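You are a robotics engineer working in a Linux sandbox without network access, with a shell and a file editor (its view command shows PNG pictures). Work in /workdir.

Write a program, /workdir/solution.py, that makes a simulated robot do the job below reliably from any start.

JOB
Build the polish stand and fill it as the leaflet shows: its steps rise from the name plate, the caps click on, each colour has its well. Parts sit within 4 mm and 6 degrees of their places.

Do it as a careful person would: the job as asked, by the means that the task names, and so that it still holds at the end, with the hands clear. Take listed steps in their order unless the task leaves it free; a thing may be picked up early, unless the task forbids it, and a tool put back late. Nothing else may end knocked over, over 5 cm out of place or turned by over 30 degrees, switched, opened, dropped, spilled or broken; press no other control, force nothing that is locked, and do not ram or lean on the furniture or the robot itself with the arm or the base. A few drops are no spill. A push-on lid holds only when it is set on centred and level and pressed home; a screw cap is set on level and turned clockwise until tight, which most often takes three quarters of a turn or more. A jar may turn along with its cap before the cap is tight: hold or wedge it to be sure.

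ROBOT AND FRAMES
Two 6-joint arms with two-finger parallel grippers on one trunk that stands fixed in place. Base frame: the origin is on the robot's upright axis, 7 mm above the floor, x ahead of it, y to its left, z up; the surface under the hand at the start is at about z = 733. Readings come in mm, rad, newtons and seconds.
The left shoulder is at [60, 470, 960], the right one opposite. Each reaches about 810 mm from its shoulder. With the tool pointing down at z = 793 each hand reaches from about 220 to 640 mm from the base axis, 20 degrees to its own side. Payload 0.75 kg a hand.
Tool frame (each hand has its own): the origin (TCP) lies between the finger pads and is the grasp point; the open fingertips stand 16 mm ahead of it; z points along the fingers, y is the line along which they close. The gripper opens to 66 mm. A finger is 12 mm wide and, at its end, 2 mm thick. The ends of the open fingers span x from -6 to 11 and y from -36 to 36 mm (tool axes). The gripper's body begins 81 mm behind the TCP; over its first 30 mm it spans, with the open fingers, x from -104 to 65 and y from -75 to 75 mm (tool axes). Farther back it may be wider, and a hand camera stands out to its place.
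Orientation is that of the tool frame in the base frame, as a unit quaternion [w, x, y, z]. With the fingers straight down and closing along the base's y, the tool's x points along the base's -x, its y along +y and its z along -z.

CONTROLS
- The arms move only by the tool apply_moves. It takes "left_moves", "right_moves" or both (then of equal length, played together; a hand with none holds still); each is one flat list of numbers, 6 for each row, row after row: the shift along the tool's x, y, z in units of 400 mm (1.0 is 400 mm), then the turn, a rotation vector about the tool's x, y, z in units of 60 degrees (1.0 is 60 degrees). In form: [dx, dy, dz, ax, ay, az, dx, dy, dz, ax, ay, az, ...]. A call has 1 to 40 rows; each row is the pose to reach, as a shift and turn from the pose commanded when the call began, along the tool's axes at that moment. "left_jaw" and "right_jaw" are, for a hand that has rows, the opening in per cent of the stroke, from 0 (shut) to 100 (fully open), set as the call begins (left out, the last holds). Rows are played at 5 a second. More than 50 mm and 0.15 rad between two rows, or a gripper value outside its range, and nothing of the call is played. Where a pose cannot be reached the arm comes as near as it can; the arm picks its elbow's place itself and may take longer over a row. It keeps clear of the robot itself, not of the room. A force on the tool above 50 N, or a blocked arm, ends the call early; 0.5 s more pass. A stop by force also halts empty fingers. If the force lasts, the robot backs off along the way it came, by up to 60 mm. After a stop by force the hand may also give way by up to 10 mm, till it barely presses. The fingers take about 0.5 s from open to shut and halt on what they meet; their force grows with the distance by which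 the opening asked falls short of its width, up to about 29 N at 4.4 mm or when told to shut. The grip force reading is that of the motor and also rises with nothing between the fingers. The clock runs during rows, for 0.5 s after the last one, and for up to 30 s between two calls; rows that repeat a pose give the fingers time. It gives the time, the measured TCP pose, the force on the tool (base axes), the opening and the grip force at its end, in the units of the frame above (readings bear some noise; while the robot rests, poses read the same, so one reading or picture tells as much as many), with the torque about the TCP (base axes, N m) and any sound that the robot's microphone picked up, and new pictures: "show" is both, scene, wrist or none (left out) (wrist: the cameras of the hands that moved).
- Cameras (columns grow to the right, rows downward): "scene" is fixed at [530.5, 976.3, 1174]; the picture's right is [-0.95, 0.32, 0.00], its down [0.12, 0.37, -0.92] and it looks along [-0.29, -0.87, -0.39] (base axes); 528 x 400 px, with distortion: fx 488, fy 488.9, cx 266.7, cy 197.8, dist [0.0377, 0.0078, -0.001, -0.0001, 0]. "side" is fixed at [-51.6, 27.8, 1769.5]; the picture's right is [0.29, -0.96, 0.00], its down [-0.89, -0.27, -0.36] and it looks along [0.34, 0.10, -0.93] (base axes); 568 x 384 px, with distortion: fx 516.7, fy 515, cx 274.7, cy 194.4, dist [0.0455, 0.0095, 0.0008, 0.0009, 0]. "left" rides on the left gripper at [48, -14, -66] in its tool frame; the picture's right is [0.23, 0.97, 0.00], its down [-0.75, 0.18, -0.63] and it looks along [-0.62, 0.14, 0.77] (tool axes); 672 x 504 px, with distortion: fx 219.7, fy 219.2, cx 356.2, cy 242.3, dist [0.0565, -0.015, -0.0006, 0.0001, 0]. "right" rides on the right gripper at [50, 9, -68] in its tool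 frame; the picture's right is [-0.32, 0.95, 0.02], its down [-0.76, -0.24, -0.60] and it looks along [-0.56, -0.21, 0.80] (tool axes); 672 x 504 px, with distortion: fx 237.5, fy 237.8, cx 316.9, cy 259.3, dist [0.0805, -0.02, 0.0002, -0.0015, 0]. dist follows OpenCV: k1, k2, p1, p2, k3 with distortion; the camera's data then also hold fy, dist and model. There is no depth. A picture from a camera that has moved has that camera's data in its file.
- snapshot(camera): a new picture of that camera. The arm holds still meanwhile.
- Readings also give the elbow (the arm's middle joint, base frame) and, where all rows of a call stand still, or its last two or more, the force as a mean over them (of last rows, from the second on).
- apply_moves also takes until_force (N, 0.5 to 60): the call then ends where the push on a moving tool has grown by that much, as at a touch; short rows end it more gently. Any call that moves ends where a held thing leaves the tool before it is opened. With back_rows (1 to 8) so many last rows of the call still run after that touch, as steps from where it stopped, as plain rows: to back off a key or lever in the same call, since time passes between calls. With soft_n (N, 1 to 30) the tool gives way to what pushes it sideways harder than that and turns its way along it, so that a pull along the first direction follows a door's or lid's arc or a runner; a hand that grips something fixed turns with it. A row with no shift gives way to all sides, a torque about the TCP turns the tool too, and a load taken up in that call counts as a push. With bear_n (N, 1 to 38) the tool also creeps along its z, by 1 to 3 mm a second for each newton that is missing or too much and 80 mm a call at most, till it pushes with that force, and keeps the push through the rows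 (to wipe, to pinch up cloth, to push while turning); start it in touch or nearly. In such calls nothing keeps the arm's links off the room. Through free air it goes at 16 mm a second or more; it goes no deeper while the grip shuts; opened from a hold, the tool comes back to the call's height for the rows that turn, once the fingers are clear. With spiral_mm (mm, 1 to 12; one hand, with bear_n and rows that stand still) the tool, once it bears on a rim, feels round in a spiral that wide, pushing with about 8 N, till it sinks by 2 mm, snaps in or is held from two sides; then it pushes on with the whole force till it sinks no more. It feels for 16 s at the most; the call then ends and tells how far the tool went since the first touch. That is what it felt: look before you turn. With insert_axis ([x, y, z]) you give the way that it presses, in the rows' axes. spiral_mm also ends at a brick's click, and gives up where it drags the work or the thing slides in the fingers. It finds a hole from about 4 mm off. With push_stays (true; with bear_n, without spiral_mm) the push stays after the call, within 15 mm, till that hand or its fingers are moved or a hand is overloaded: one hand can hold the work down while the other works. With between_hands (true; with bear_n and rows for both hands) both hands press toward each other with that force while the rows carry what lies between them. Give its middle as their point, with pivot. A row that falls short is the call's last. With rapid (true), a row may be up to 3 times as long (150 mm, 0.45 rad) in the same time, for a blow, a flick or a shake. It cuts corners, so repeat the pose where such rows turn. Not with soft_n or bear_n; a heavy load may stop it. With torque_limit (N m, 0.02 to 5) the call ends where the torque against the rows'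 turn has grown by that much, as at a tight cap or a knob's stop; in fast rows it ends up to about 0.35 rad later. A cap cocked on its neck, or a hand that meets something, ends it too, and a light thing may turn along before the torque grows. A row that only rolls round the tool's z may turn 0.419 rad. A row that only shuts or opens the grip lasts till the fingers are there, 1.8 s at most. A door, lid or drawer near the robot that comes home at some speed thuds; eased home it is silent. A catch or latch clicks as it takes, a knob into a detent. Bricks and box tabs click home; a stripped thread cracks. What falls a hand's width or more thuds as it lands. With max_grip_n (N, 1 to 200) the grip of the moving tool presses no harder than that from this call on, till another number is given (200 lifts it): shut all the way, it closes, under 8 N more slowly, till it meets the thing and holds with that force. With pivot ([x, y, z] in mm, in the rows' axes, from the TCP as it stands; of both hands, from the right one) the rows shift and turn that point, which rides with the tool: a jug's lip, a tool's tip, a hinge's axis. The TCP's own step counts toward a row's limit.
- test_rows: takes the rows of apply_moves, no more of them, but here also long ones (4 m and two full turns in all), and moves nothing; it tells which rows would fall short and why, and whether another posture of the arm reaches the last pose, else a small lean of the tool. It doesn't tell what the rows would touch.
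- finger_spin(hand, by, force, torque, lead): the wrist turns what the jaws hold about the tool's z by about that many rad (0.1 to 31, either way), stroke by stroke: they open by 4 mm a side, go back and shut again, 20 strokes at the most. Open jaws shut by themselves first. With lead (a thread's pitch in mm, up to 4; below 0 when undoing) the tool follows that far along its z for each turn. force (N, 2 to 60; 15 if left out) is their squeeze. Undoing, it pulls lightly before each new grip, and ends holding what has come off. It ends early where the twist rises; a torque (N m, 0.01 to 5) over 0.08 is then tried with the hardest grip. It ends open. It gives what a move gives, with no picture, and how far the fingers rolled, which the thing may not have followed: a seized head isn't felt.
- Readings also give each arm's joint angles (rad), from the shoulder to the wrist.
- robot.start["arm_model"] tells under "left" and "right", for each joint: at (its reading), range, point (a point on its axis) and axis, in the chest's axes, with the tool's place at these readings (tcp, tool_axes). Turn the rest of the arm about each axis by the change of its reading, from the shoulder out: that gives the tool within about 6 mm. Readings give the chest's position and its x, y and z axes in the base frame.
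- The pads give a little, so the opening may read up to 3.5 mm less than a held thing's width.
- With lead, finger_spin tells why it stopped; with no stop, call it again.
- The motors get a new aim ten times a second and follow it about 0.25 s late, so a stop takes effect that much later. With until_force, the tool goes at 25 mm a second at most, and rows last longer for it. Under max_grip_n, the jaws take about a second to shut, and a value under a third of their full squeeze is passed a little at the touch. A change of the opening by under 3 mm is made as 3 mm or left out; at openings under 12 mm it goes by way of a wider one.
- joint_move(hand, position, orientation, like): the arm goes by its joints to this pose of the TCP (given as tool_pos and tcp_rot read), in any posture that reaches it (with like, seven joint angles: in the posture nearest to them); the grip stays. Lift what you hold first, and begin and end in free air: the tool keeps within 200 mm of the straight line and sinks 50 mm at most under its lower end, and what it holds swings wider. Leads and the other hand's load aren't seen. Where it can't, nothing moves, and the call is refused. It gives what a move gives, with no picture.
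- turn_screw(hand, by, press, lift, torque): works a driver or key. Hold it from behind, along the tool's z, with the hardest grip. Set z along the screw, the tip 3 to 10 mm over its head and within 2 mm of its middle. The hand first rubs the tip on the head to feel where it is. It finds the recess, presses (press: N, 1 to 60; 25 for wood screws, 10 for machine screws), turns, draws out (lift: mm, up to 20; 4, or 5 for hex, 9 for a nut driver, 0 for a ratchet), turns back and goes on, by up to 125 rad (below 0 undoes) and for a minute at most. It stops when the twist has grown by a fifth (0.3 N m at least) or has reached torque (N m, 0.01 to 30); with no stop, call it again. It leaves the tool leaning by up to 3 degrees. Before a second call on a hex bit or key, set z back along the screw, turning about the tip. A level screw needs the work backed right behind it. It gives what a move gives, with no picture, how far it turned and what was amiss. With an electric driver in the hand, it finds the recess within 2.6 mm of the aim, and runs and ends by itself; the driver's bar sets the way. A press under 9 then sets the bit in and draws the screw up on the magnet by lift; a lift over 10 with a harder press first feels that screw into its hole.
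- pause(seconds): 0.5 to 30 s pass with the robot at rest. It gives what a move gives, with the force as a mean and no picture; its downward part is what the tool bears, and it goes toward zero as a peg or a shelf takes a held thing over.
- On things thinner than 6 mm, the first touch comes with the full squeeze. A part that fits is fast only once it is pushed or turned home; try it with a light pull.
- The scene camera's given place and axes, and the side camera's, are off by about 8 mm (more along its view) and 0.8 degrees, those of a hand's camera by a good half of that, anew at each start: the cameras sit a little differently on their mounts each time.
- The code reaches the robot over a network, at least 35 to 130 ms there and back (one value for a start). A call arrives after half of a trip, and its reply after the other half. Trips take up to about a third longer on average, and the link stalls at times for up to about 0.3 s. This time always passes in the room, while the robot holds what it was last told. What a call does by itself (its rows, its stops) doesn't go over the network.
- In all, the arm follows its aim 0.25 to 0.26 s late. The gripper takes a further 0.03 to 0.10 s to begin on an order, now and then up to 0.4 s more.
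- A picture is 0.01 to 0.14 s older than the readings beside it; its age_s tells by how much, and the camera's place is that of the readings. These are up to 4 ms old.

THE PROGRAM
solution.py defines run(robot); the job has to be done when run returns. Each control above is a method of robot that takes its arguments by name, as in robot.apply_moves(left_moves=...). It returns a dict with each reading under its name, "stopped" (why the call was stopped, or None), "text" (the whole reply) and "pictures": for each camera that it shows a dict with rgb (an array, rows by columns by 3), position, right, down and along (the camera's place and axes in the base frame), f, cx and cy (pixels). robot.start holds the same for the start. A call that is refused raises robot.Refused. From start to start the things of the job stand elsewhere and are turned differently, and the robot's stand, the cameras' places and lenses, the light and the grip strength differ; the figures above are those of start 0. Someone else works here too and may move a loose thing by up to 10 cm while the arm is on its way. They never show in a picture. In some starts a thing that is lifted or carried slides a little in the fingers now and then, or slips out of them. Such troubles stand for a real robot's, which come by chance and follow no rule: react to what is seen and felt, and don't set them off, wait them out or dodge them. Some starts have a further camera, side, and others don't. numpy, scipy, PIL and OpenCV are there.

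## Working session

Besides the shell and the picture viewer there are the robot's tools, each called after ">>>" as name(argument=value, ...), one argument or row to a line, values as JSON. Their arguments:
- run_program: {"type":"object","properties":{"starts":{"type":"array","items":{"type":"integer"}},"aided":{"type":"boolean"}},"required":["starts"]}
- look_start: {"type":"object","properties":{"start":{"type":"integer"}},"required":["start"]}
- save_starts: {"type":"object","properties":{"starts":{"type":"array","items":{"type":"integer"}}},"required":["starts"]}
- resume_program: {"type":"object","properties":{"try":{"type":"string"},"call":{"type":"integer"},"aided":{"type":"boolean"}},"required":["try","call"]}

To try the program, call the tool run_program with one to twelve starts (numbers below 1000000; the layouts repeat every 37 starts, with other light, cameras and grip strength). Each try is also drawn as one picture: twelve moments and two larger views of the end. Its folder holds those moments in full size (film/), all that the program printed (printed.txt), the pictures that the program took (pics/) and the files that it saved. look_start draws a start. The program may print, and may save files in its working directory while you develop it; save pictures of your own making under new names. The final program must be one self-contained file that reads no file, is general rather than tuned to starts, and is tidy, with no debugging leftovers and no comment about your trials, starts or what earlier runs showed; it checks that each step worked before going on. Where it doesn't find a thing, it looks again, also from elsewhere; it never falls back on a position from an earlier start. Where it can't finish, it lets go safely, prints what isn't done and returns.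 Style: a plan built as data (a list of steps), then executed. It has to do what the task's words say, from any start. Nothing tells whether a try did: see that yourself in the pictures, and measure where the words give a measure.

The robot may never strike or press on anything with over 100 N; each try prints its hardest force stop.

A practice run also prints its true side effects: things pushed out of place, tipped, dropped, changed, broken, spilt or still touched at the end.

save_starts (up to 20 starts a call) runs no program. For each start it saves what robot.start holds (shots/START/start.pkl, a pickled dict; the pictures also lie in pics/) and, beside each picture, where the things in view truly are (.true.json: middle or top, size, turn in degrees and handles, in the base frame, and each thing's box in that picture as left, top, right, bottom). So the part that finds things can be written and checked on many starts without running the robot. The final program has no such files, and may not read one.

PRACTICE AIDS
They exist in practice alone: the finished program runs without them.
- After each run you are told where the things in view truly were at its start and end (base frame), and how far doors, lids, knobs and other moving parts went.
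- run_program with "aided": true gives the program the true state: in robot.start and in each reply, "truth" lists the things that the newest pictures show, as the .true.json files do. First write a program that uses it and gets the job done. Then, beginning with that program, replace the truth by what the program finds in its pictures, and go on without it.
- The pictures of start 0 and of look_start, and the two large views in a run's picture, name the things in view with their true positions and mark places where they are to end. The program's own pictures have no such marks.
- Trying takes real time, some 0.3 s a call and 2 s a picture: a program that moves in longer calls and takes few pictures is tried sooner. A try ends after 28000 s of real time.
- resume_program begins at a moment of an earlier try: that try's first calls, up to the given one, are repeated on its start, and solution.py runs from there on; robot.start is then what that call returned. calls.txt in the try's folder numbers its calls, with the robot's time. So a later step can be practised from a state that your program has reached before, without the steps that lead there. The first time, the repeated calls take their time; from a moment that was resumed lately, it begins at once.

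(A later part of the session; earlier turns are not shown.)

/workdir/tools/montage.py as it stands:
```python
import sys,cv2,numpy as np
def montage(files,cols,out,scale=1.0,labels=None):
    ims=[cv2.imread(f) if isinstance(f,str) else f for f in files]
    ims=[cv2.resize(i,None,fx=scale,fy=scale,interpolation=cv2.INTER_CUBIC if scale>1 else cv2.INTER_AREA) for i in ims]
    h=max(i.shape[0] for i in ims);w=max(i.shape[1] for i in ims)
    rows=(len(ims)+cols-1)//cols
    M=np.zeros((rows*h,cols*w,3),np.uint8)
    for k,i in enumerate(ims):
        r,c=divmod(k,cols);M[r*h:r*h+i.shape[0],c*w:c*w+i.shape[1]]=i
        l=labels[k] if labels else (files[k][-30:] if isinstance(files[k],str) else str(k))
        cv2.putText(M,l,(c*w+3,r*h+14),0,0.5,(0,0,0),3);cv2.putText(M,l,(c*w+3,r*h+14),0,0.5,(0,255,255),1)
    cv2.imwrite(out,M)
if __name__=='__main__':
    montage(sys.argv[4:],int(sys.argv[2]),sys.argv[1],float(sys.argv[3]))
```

View /workdir/view/a.png

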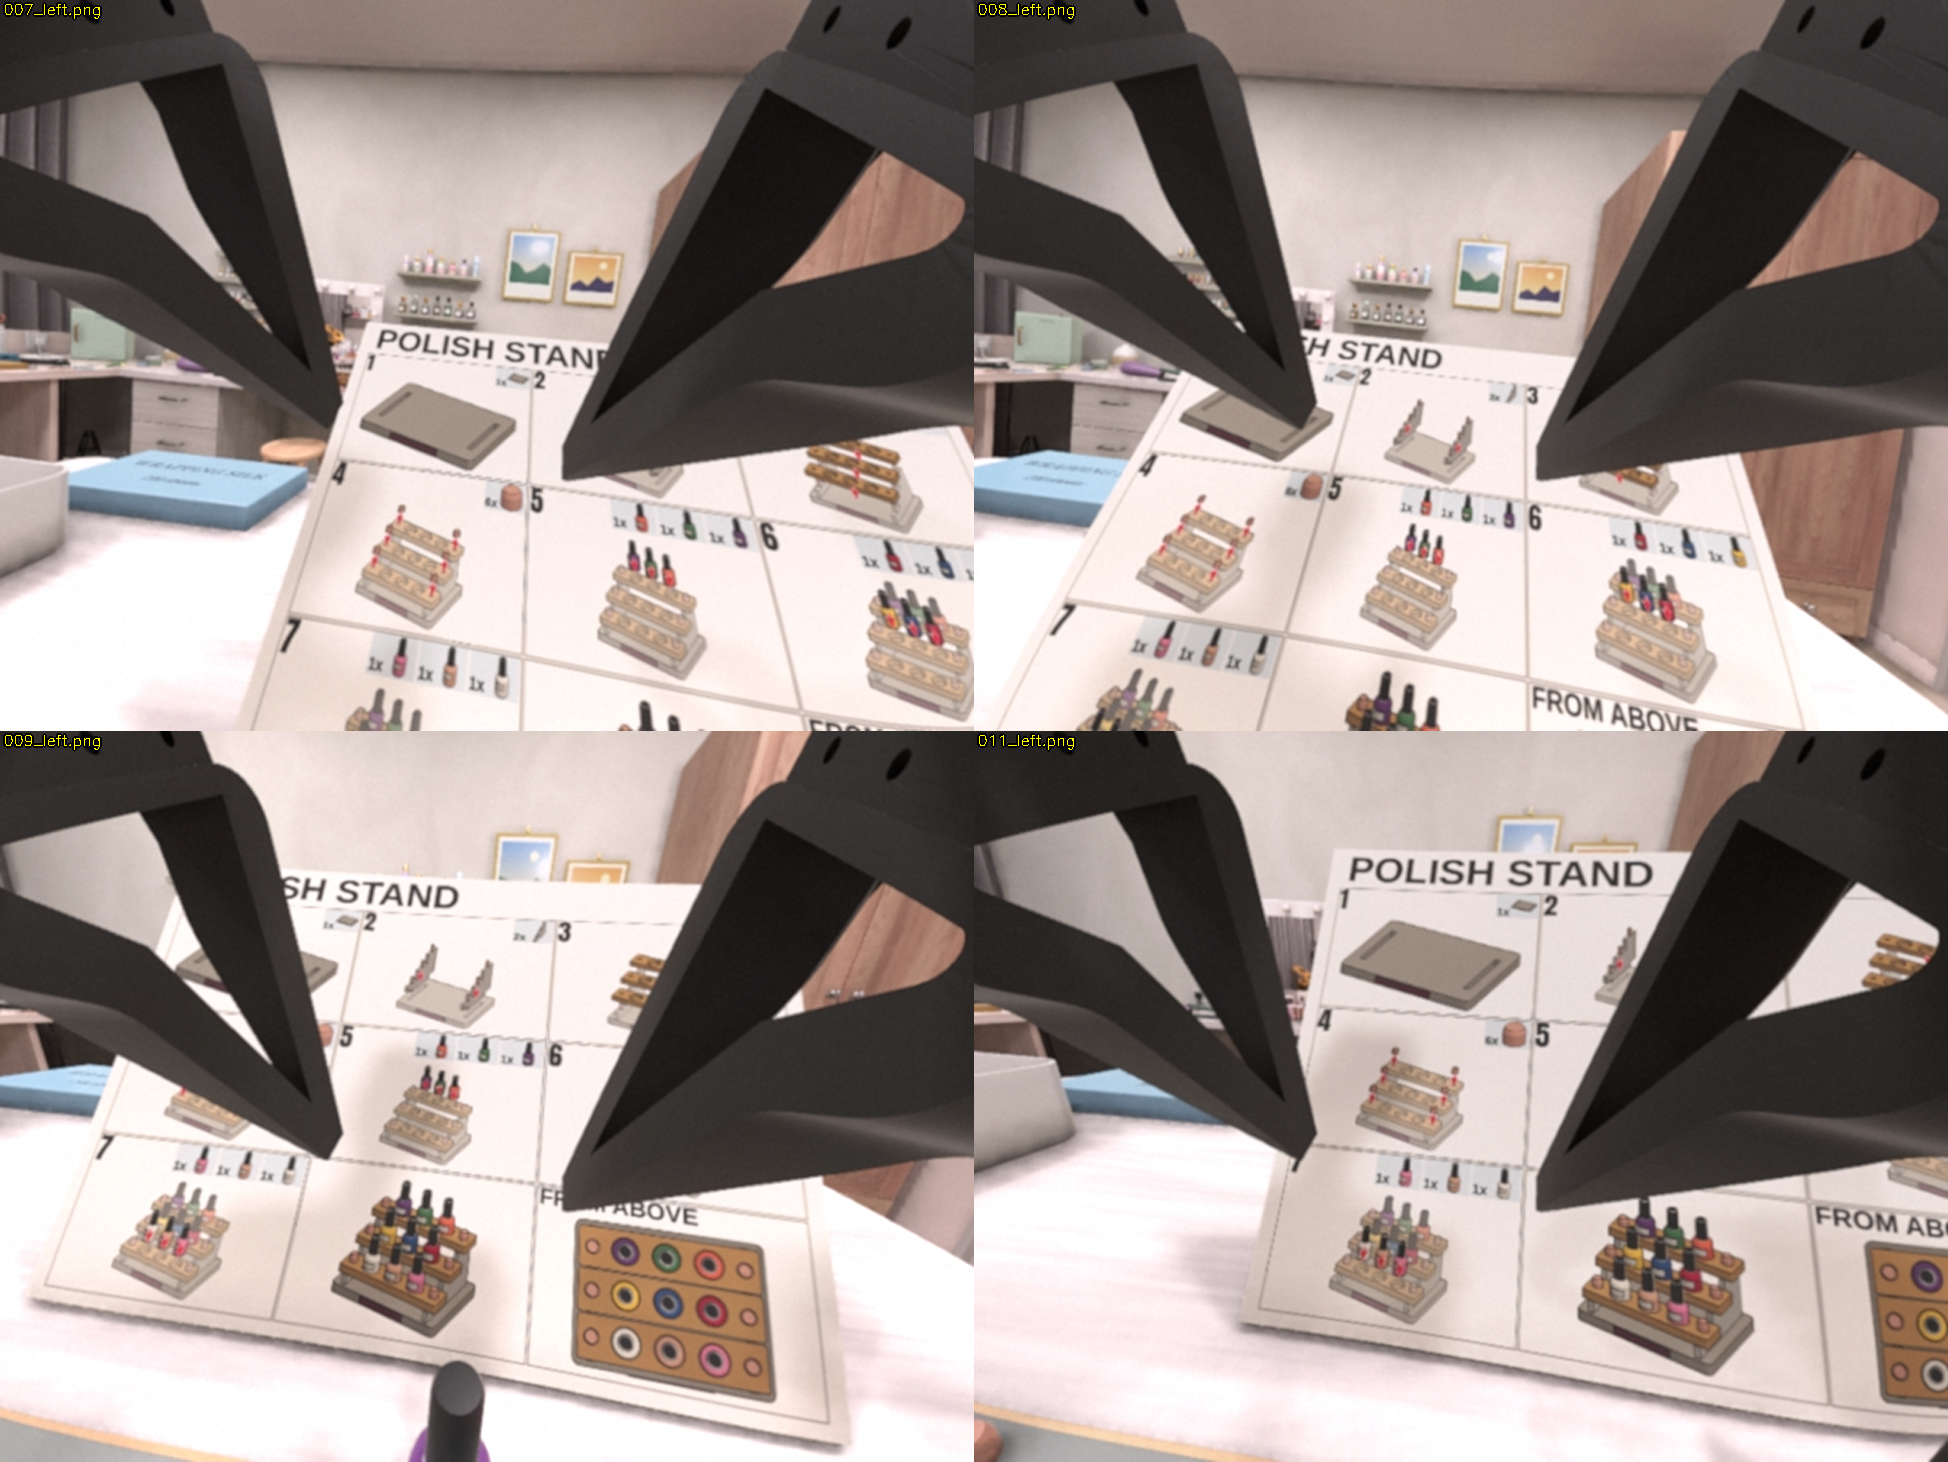

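View /workdir/view/b.png

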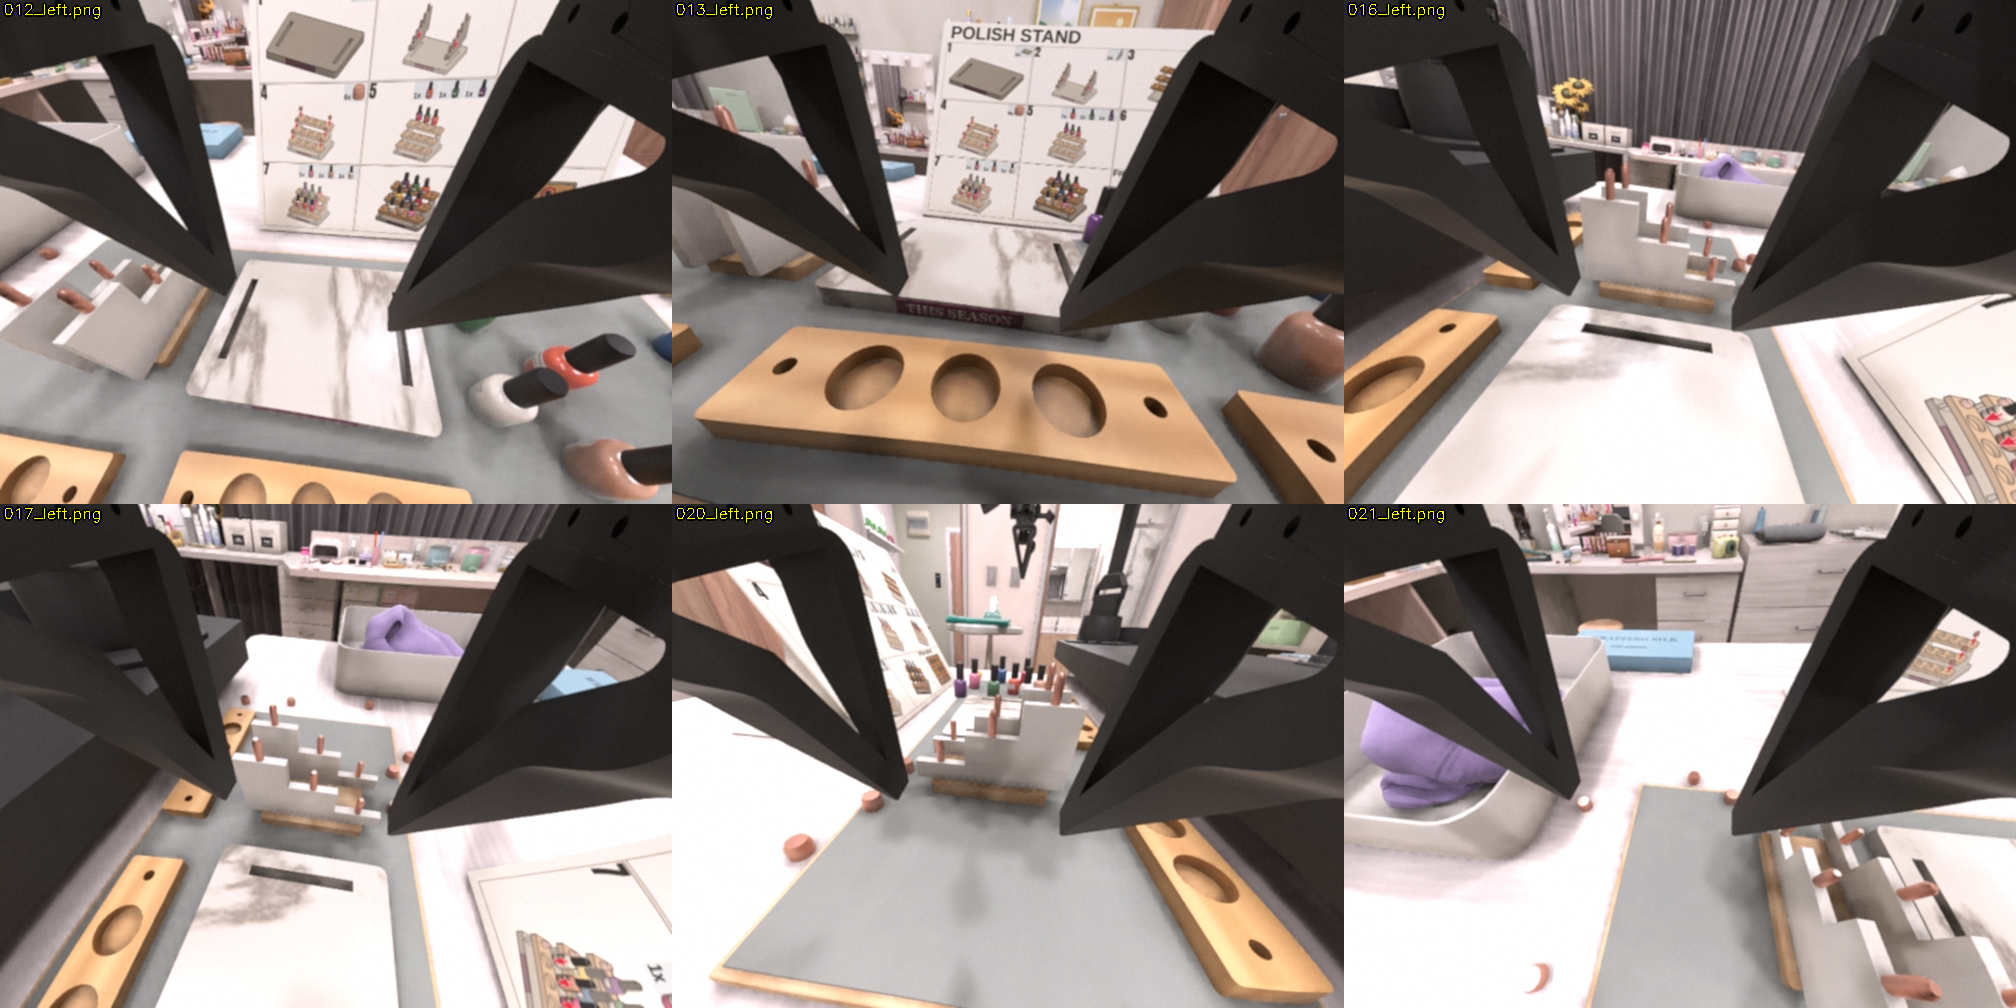

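View /workdir/view/c.png

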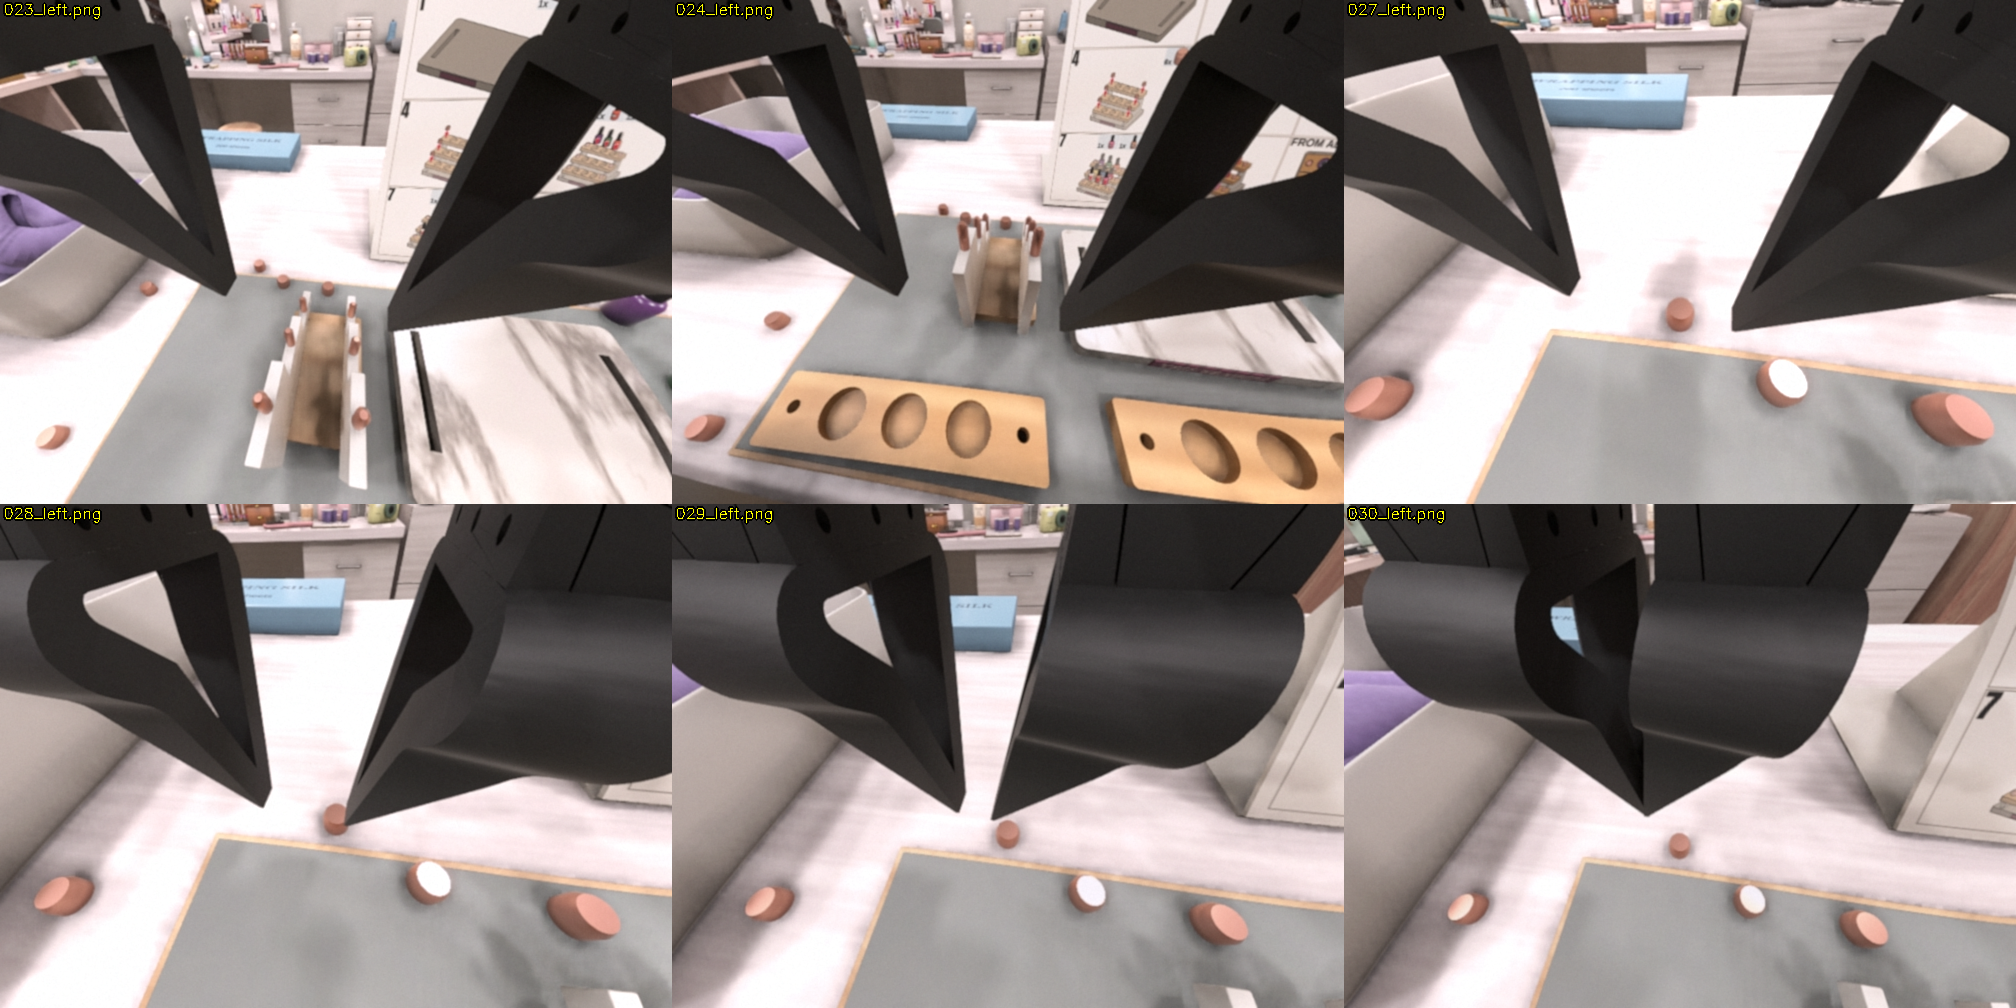

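```bash
cd /workdir; cat > tools/cam.py <<'E'
import numpy as np,cv2,json
class Cam:
    def __init__(s,d):
        if isinstance(d,str): d=json.load(open(d))
        s.p=np.array(d['position'],float);R=np.array([d['right'],d['down'],d['along']],float).T
        u,_,v=np.linalg.svd(R);s.R=u@v
        s.K=np.array([[d['f'],0,d['cx']],[0,d.get('fy',d['f']),d['cy']],[0,0,1.]]);s.d=np.array(d.get('dist',[0]*5),float)
    def proj(s,P):
        c=(np.asarray(P,float)-s.p)@s.R;z=np.maximum(c[...,2],1e-3);x=c[...,0]/z;y=c[...,1]/z
        r=np.minimum(x*x+y*y,4.5);k1,k2,p1,p2,k3=s.d;f=1+k1*r+k2*r*r+k3*r**3
        return np.stack([(x*f+2*p1*x*y+p2*(r+2*x*x))*s.K[0,0]+s.K[0,2],(y*f+p1*(r+2*y*y)+2*p2*x*y)*s.K[1,1]+s.K[1,2]],-1)
    def ray(s,uv):
        uv=np.asarray(uv,float);n=cv2.undistortPointsIter(uv.reshape(-1,1,2),s.K,s.d,None,None,(3,30,1e-6)).reshape(-1,2)
        r=np.c_[n,np.ones(len(n))]@s.R.T;return (r/np.linalg.norm(r,axis=1)[:,None]).reshape(uv.shape[:-1]+(3,))
def ortho(img,cam,z,x0,x1,y0,y1,res):
    xs=np.arange(x1,x0,-res);ys=np.arange(y1,y0,-res)
    X,Y=np.meshgrid(xs,ys,indexing='ij');uv=cam.proj(np.stack([X,Y,X*0+z],-1)).astype(np.float32)
    return cv2.remap(img,uv[...,0],uv[...,1],cv2.INTER_CUBIC)
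E
python3 - <<'E'
import sys;sys.path.insert(0,'tools')
from montage import *;from cam import *
ims=[]
for s in range(37):
    c=Cam(f'shots/{s}/pics/000_side.json');im=cv2.imread(f'shots/{s}/pics/000_side.png')
    o=ortho(im,c,755,150,800,-500,700,2.5)
    for sy in(470,-470): cv2.circle(o,(int((700-sy)/2.5),int((800-60)/2.5)),int(600/2.5),(0,200,0),1)
    ims.append(o)
montage(ims[:20],4,'view/a.png',1,[str(i) for i in range(20)])
montage(ims[20:],4,'view/b.png',1,[str(i) for i in range(20,37)])
E
```

```text
(no output)
```

View /workdir/view/a.png

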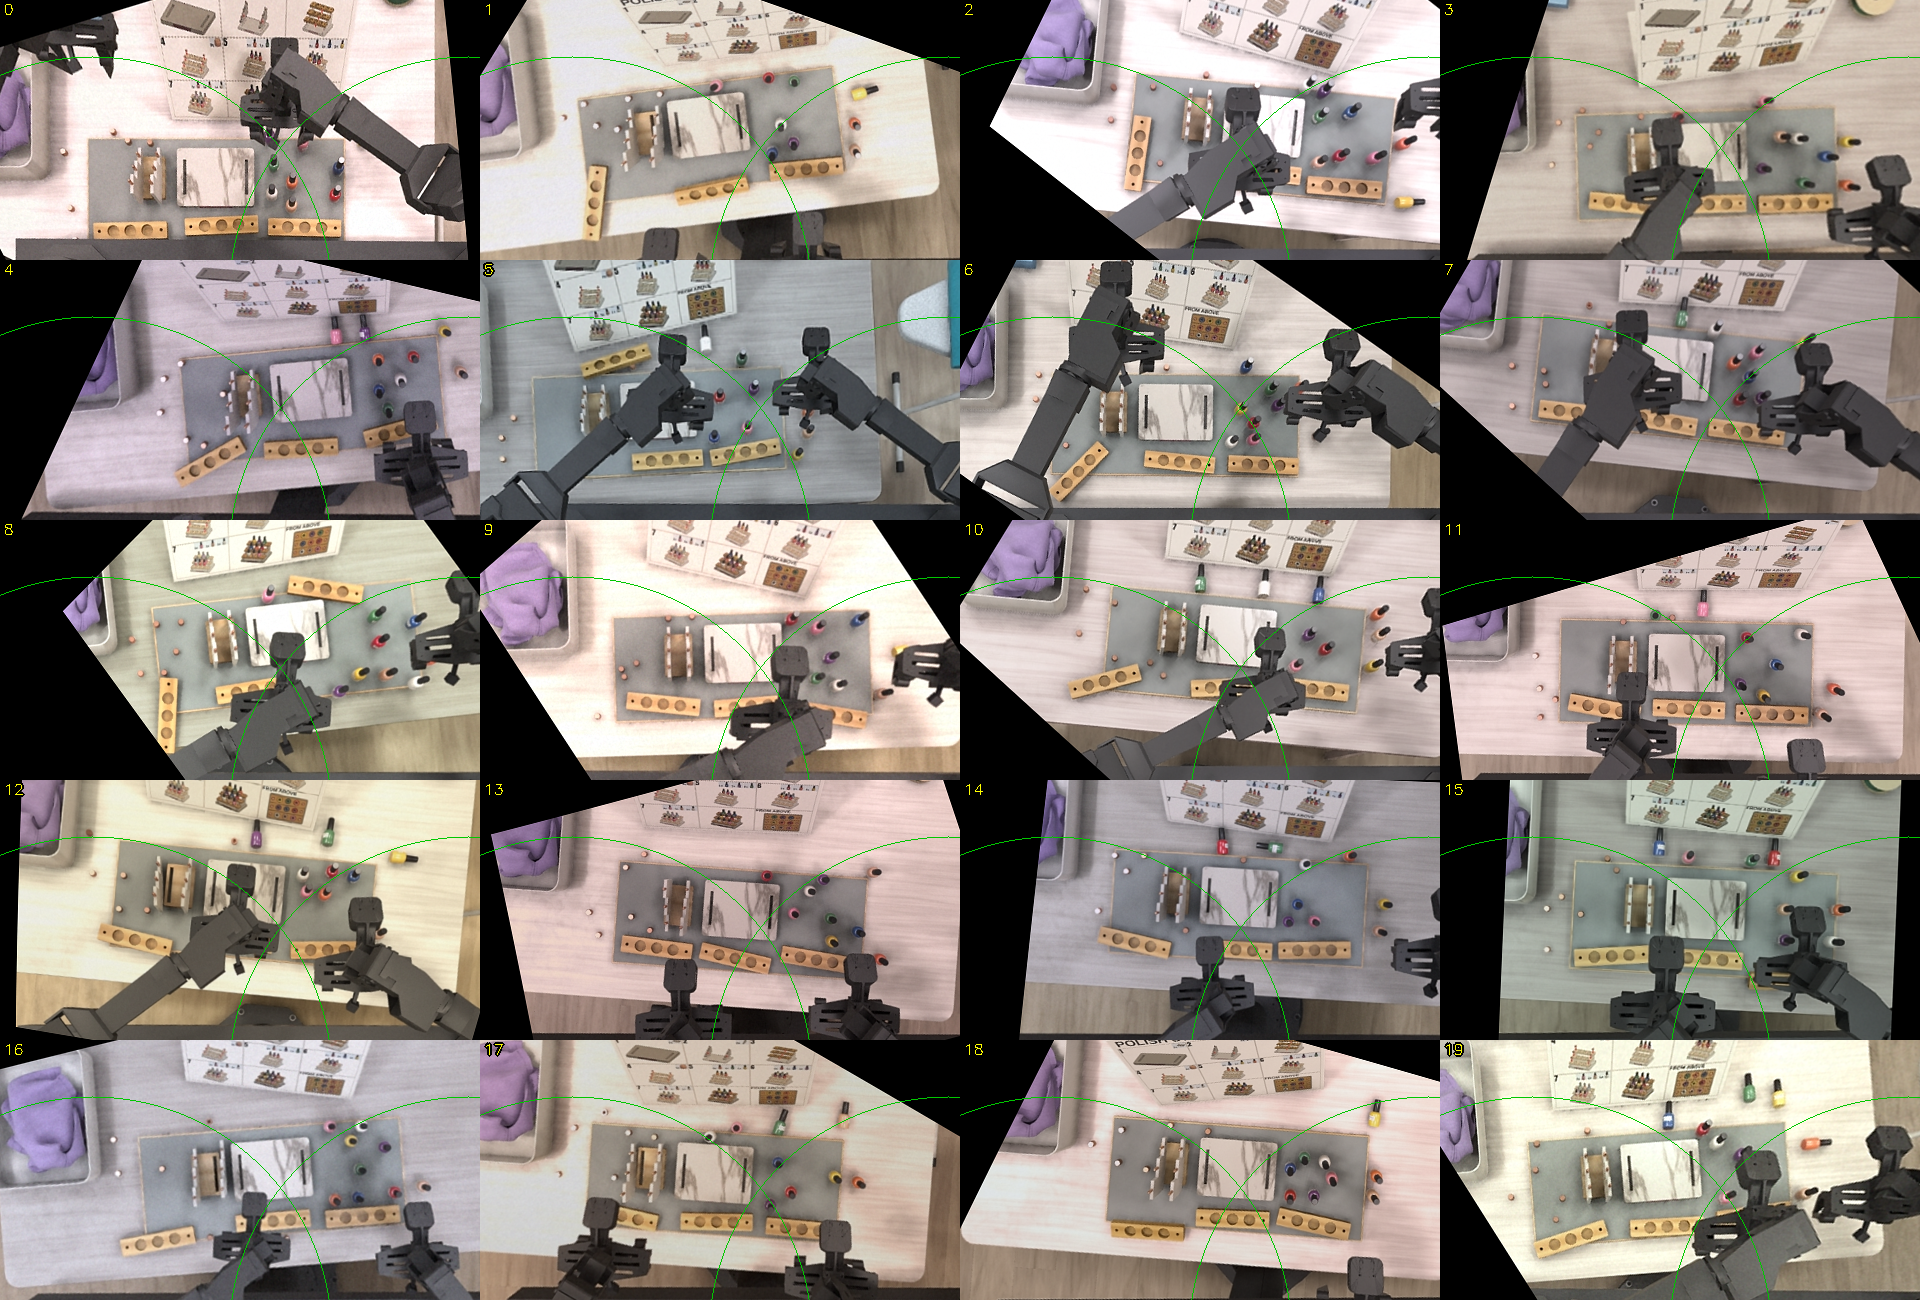

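View /workdir/view/b.png

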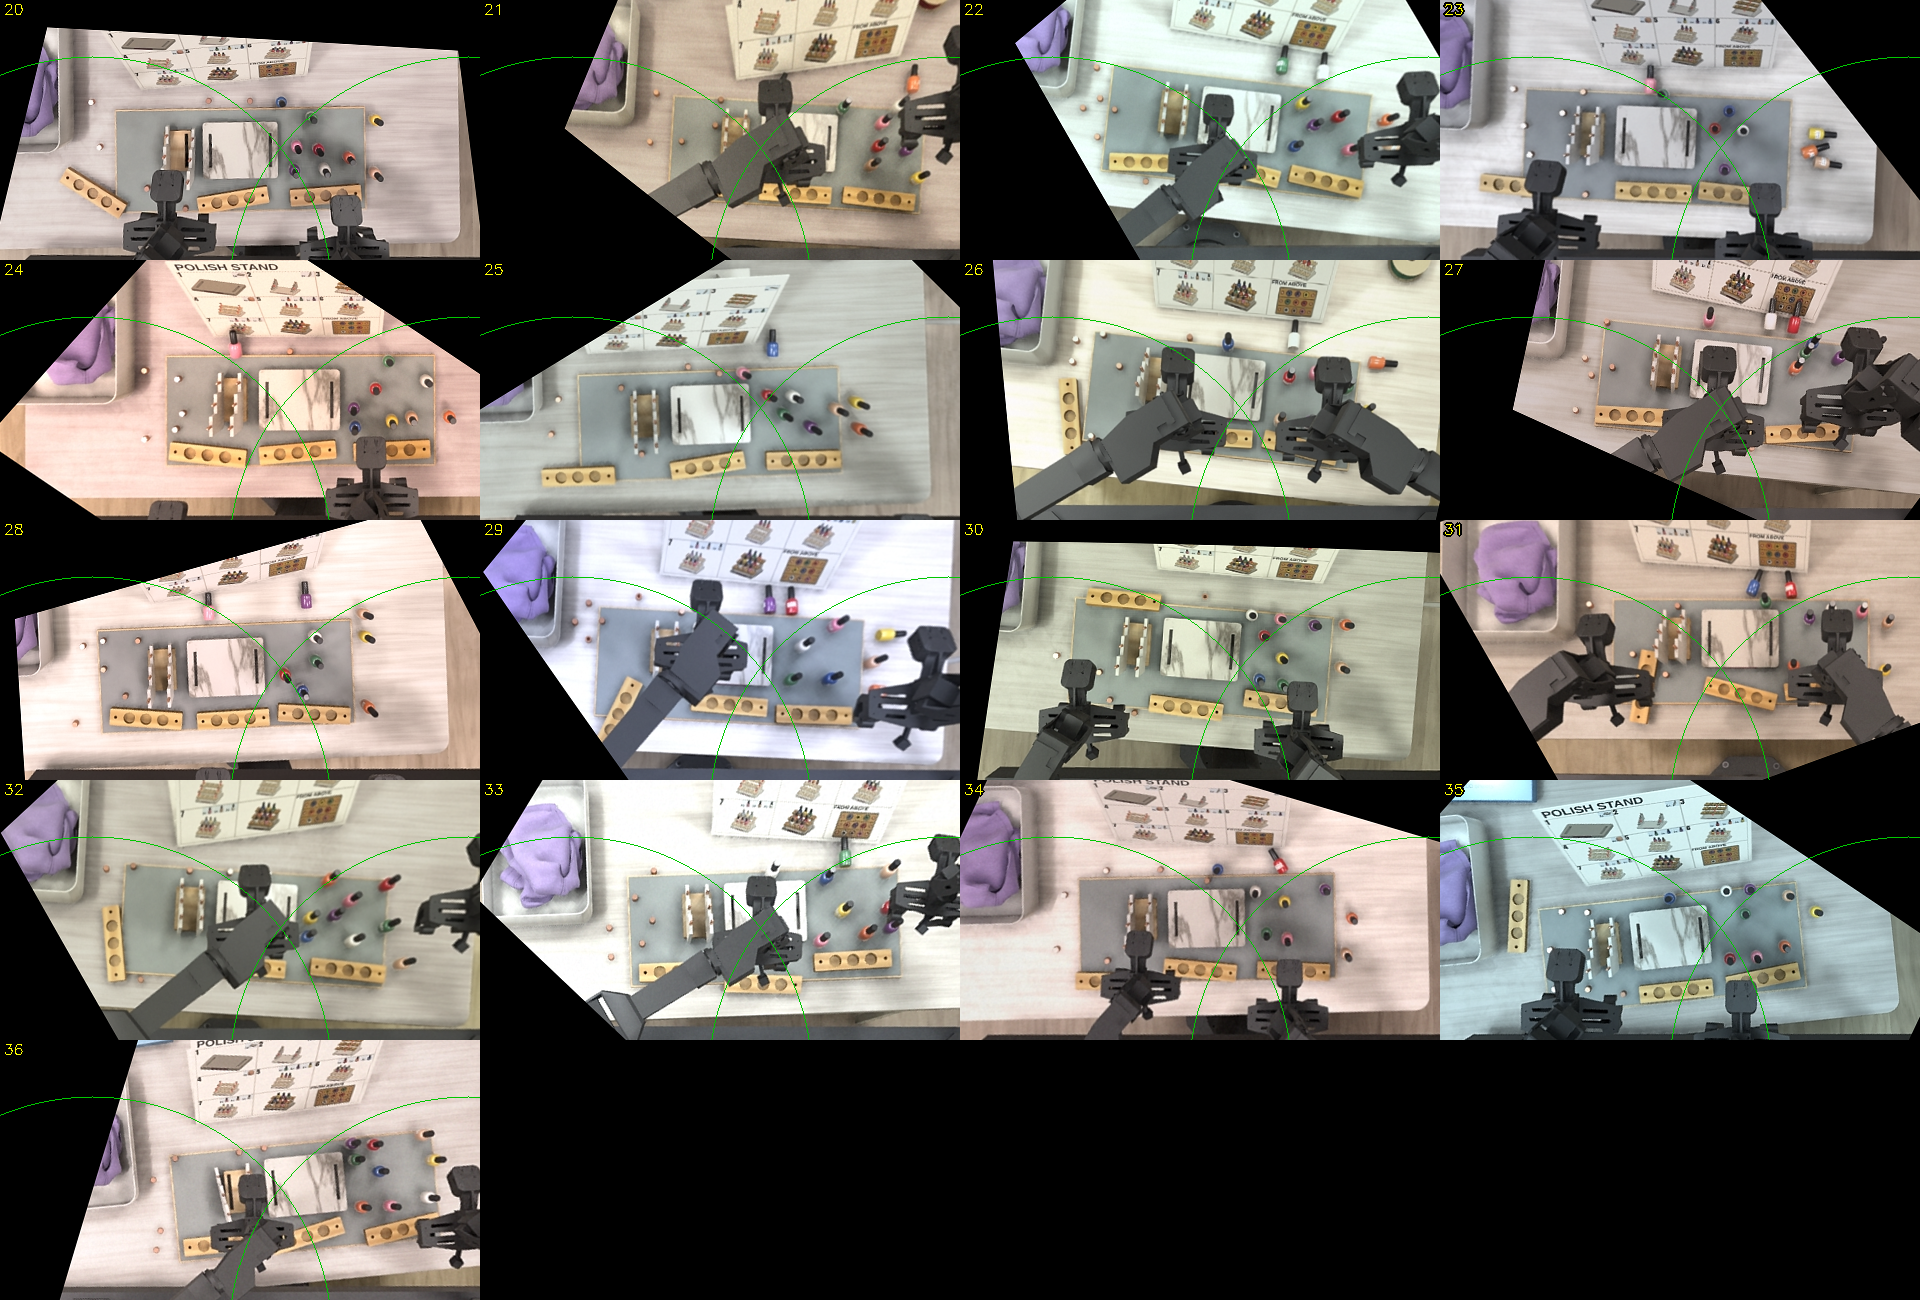

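```bash
cd /workdir
python3 - <<'E'
import sys;sys.path.insert(0,'tools')
from montage import *;from cam import *
pos={1:(798,38),2:(1308,52),3:(1770,55),4:(358,305),5:(706,303),6:(1208,325),7:(1762,292),8:(320,540),9:(786,577),10:(1310,557),11:(1770,580),12:(288,803),13:(785,820),14:(1300,815),15:(1768,822),17:(760,1085),18:(1295,1068),19:(1708,1080)}
ims=[];lab=[]
for s,(u,v) in pos.items():
    c=Cam(f'shots/{s}/pics/000_side.json');im=cv2.imread(f'shots/{s}/pics/000_side.png')
    x=800-(v%260)*2.5;y=700-(u%480)*2.5
    ims.append(ortho(im,c,755,x-55,x+55,y-70,y+70,0.5));lab.append(str(s))
montage(ims,6,'view/a.png',1,lab)
E
```

```text
(no output)
```

View /workdir/view/a.png

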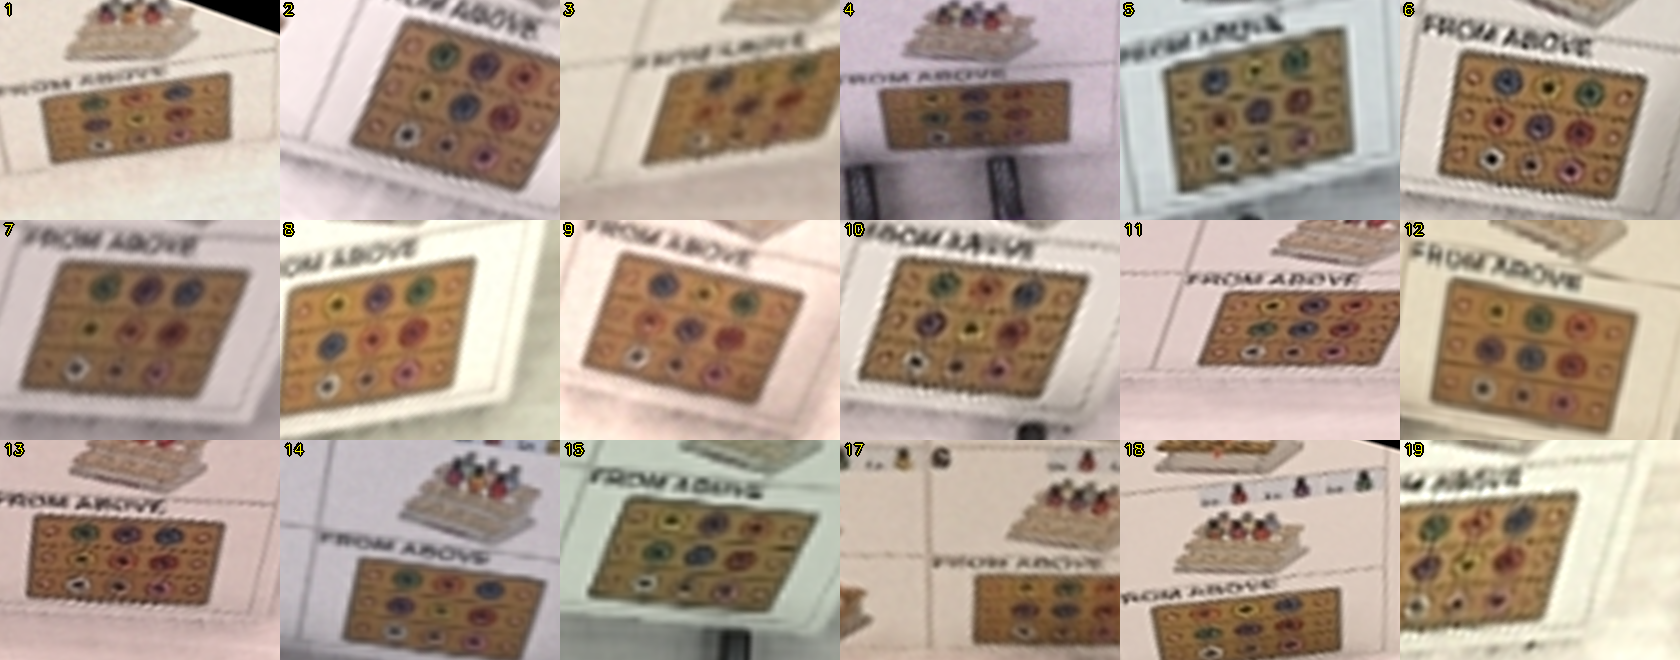

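```bash
cd /workdir
cat > exp/lib1.py <<'E'
import numpy as np, pickle, time
from scipy.spatial.transform import Rotation as Rot
def q2R(q): return Rot.from_quat([q[1],q[2],q[3],q[0]]).as_matrix()
def Rz(a): c,s=np.cos(a),np.sin(a);return np.array([[c,-s,0],[s,c,0],[0,0,1.]])
def Ry(a): c,s=np.cos(a),np.sin(a);return np.array([[c,0,s],[0,1,0],[-s,0,c]])
def Rx(a): c,s=np.cos(a),np.sin(a);return np.array([[1,0,0],[0,c,-s],[0,s,c]])
rad=np.radians
def ori(yaw=0,tilt=0,spin=0): return Rz(rad(yaw))@Ry(np.pi-rad(tilt))@Rz(rad(spin))
SH={'left':np.array([60,470,960.]),'right':np.array([60,-470,960.])}
L1,L2,L3,OFF=305.85,300.,199.7,0.19595
LO=np.array([-3.05,-1.81,0.3,-3.05,0.2,-3.03]);HI=np.array([3.05,1.22,3.1,3.05,2.19,3.03])
def fk(n,a):
    A=Rz(a[0]);B=A@Ry(a[1]+a[2]);R=B@Rz(a[3])@Ry(a[4])@Rz(a[5])
    return SH[n]+(A@Ry(a[1]+OFF))[:,2]*L1+B[:,2]*L2+R[:,2]*L3,R
def ik(n,p,R,check=True):
    w=p-R[:,2]*L3-SH[n];d=np.linalg.norm(w);c=(d*d-L1*L1-L2*L2)/(2*L1*L2)
    if abs(c)>1: return None
    e=np.arccos(c);a1=np.arctan2(w[1],w[0]);a2=np.arctan2(np.hypot(w[0],w[1]),w[2])-np.arctan2(L2*np.sin(e),L1+L2*c)-OFF;a3=e+OFF
    M=(Rz(a1)@Ry(a2+a3)).T@R
    a=np.array([a1,a2,a3,np.arctan2(M[1,2],M[0,2]),np.arccos(np.clip(M[2,2],-1,1)),np.arctan2(M[2,1],-M[2,0])])
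    if check and((a<LO).any() or (a>HI).any()): return None
    return a
def joints(r,n):
    q=np.array(r[n+'_joint angles'])[[0,1,3,4,5,6]]
    return q*([-1,1,1,-1,1,-1] if n=='left' else 1)
def pose(r,n): return np.array(r[n+'_tool_pos'],float),q2R(r[n+'_tcp_rot'])
LOG=[]
class Arm:
    def __init__(s,robot,n):
        s.r=robot;s.n=n;s.last=robot.start
        s.p,s.R=pose(robot.start,n)
    def play(s,poses,jaw=None,show=None,verbose=False,tag='',**kw):
        rows=[]
        for p,R in poses: rows+=list(s.R.T@(p-s.p)/400)+list(Rot.from_matrix(s.R.T@R).as_rotvec()/rad(60))
        a={s.n+'_moves':[float(x) for x in rows]}
        if jaw is not None:a[s.n+'_jaw']=jaw
        if show:a['show']=show
        t=time.time()
        r=s.r.apply_moves(**a,**kw);s.p,s.R=poses[-1];s.last=r
        p,R=pose(r,s.n)
        print(len(LOG)+1,tag,s.n,'cmd',s.p.round(1),'err',(p-s.p).round(1),np.degrees(Rot.from_matrix(R@s.R.T).as_rotvec()).round(1),'F',r[s.n+'_force'],'op',r[s.n+'_opening'],r[s.n+'_gripper_force'],r['stopped'],r.get('sound',''),'t',r['time_s'],round(time.time()-t,1))
        if verbose: print(r['text'])
        LOG.append(dict(hand=s.n,p=s.p,R=s.R,r=r,tag=tag))
        return r
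    def go(s,p=None,R=None,step=30,hold=0,**kw):
        p=s.p if p is None else np.array(p,float);R=s.R if R is None else R
        d=p-s.p;rv=Rot.from_matrix(s.R.T@R).as_rotvec()
        n=int(max(1,np.ceil(np.linalg.norm(d)/step),np.ceil(np.linalg.norm(rv)/0.14)))
        return s.play([(s.p+d*i/n,s.R@Rot.from_rotvec(rv*i/n).as_matrix()) for i in list(range(1,n+1))+[n]*hold],**kw)
    def goj(s,b,k=1,show=None,hold=0,**kw):
        a=ik(s.n,s.p,s.R,False);pb=fk(s.n,b)[0];pa=s.p
        for n in range(1,200):
            P=[(pa+(pb-pa)*i/n,fk(s.n,a+(b-a)*i/n)[1]) for i in range(n+1)]
            if all(np.linalg.norm(u[0]-v[0])<45*k and Rot.from_matrix(u[1].T@v[1]).magnitude()<0.125*k for u,v in zip(P,P[1:])):break
        P=P[1:];m=int(16/k)
        if k>1:kw['rapid']=True
        while len(P)>m: s.play(P[:m],**kw);P=P[m:]
        return s.play(P+P[-1:]*hold,show=show,**kw)
    def snap(s,cam=None,tag=''):
        r=s.r.snapshot(camera=cam or s.n);LOG.append(dict(hand=s.n,p=s.p,R=s.R,r=r,tag=tag));return r
def save():
    import cv2
    for l in LOG:
        for c,p in l['r'].get('pictures',{}).items():
            if 'rgb' in p: p['jpg']=cv2.imencode('.jpg',p.pop('rgb')[...,::-1],[1,97])[1]
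    pickle.dump(LOG,open('log.pkl','wb'))
E
cat exp/lib1.py > solution.py; cat >> solution.py <<'E'
def run(robot):
    print('T0',time.time())
    A={n:Arm(robot,n) for n in SH}
    rng=np.random.default_rng(1)
    park={n:ik(n,np.array([330,SH[n][1],1060.]),ori()) for n in SH}
    for n in SH: A[n].go(A[n].p*[1,1,0]+[0,0,1050]);A[n].goj(park[n])
    for n in SH:
        sg=1 if n=='left' else -1
        T=[]
        while len(T)<26:
            p=np.array([rng.uniform(280,470),sg*rng.uniform(-80,380),rng.uniform(915,1020)])
            az=np.degrees(np.arctan2(p[1]-SH[n][1],p[0]-60))
            R=ori(az+rng.uniform(-60,60),rng.uniform(-25,30),rng.uniform(-170,170))
            a=ik(n,p,R)
            look=R@[-.45,0,.9];g=p+look*(750-p[2])/look[2]
            if a is None or not(250<g[0]<600 and -200<g[1]<330):continue
            T.append(a)
        T.sort(key=lambda a:a[5])
        for a in T: A[n].goj(a,k=2,hold=1,show='wrist',tag='cal')
        a0=ik(n,np.array([370,sg*90.,930]),ori(0,-5))
        A[n].goj(a0,k=2,hold=1,show='wrist',tag='base')
        if n=='left':
            for d in [1,2,3,4,3,2,1,0,-1,-2,-3,-2,-1,0,1]:
                A[n].play([fk(n,a0+d*np.array([.004,.004,.008,.012,.012,.012]))],show='wrist',tag='step')
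            for i in range(2): A[n].go(hold=10,show='wrist',tag='creep')
        A[n].goj(park[n],k=2)
    save()
    print('T1',time.time())
E
```

```text
(no output)
```

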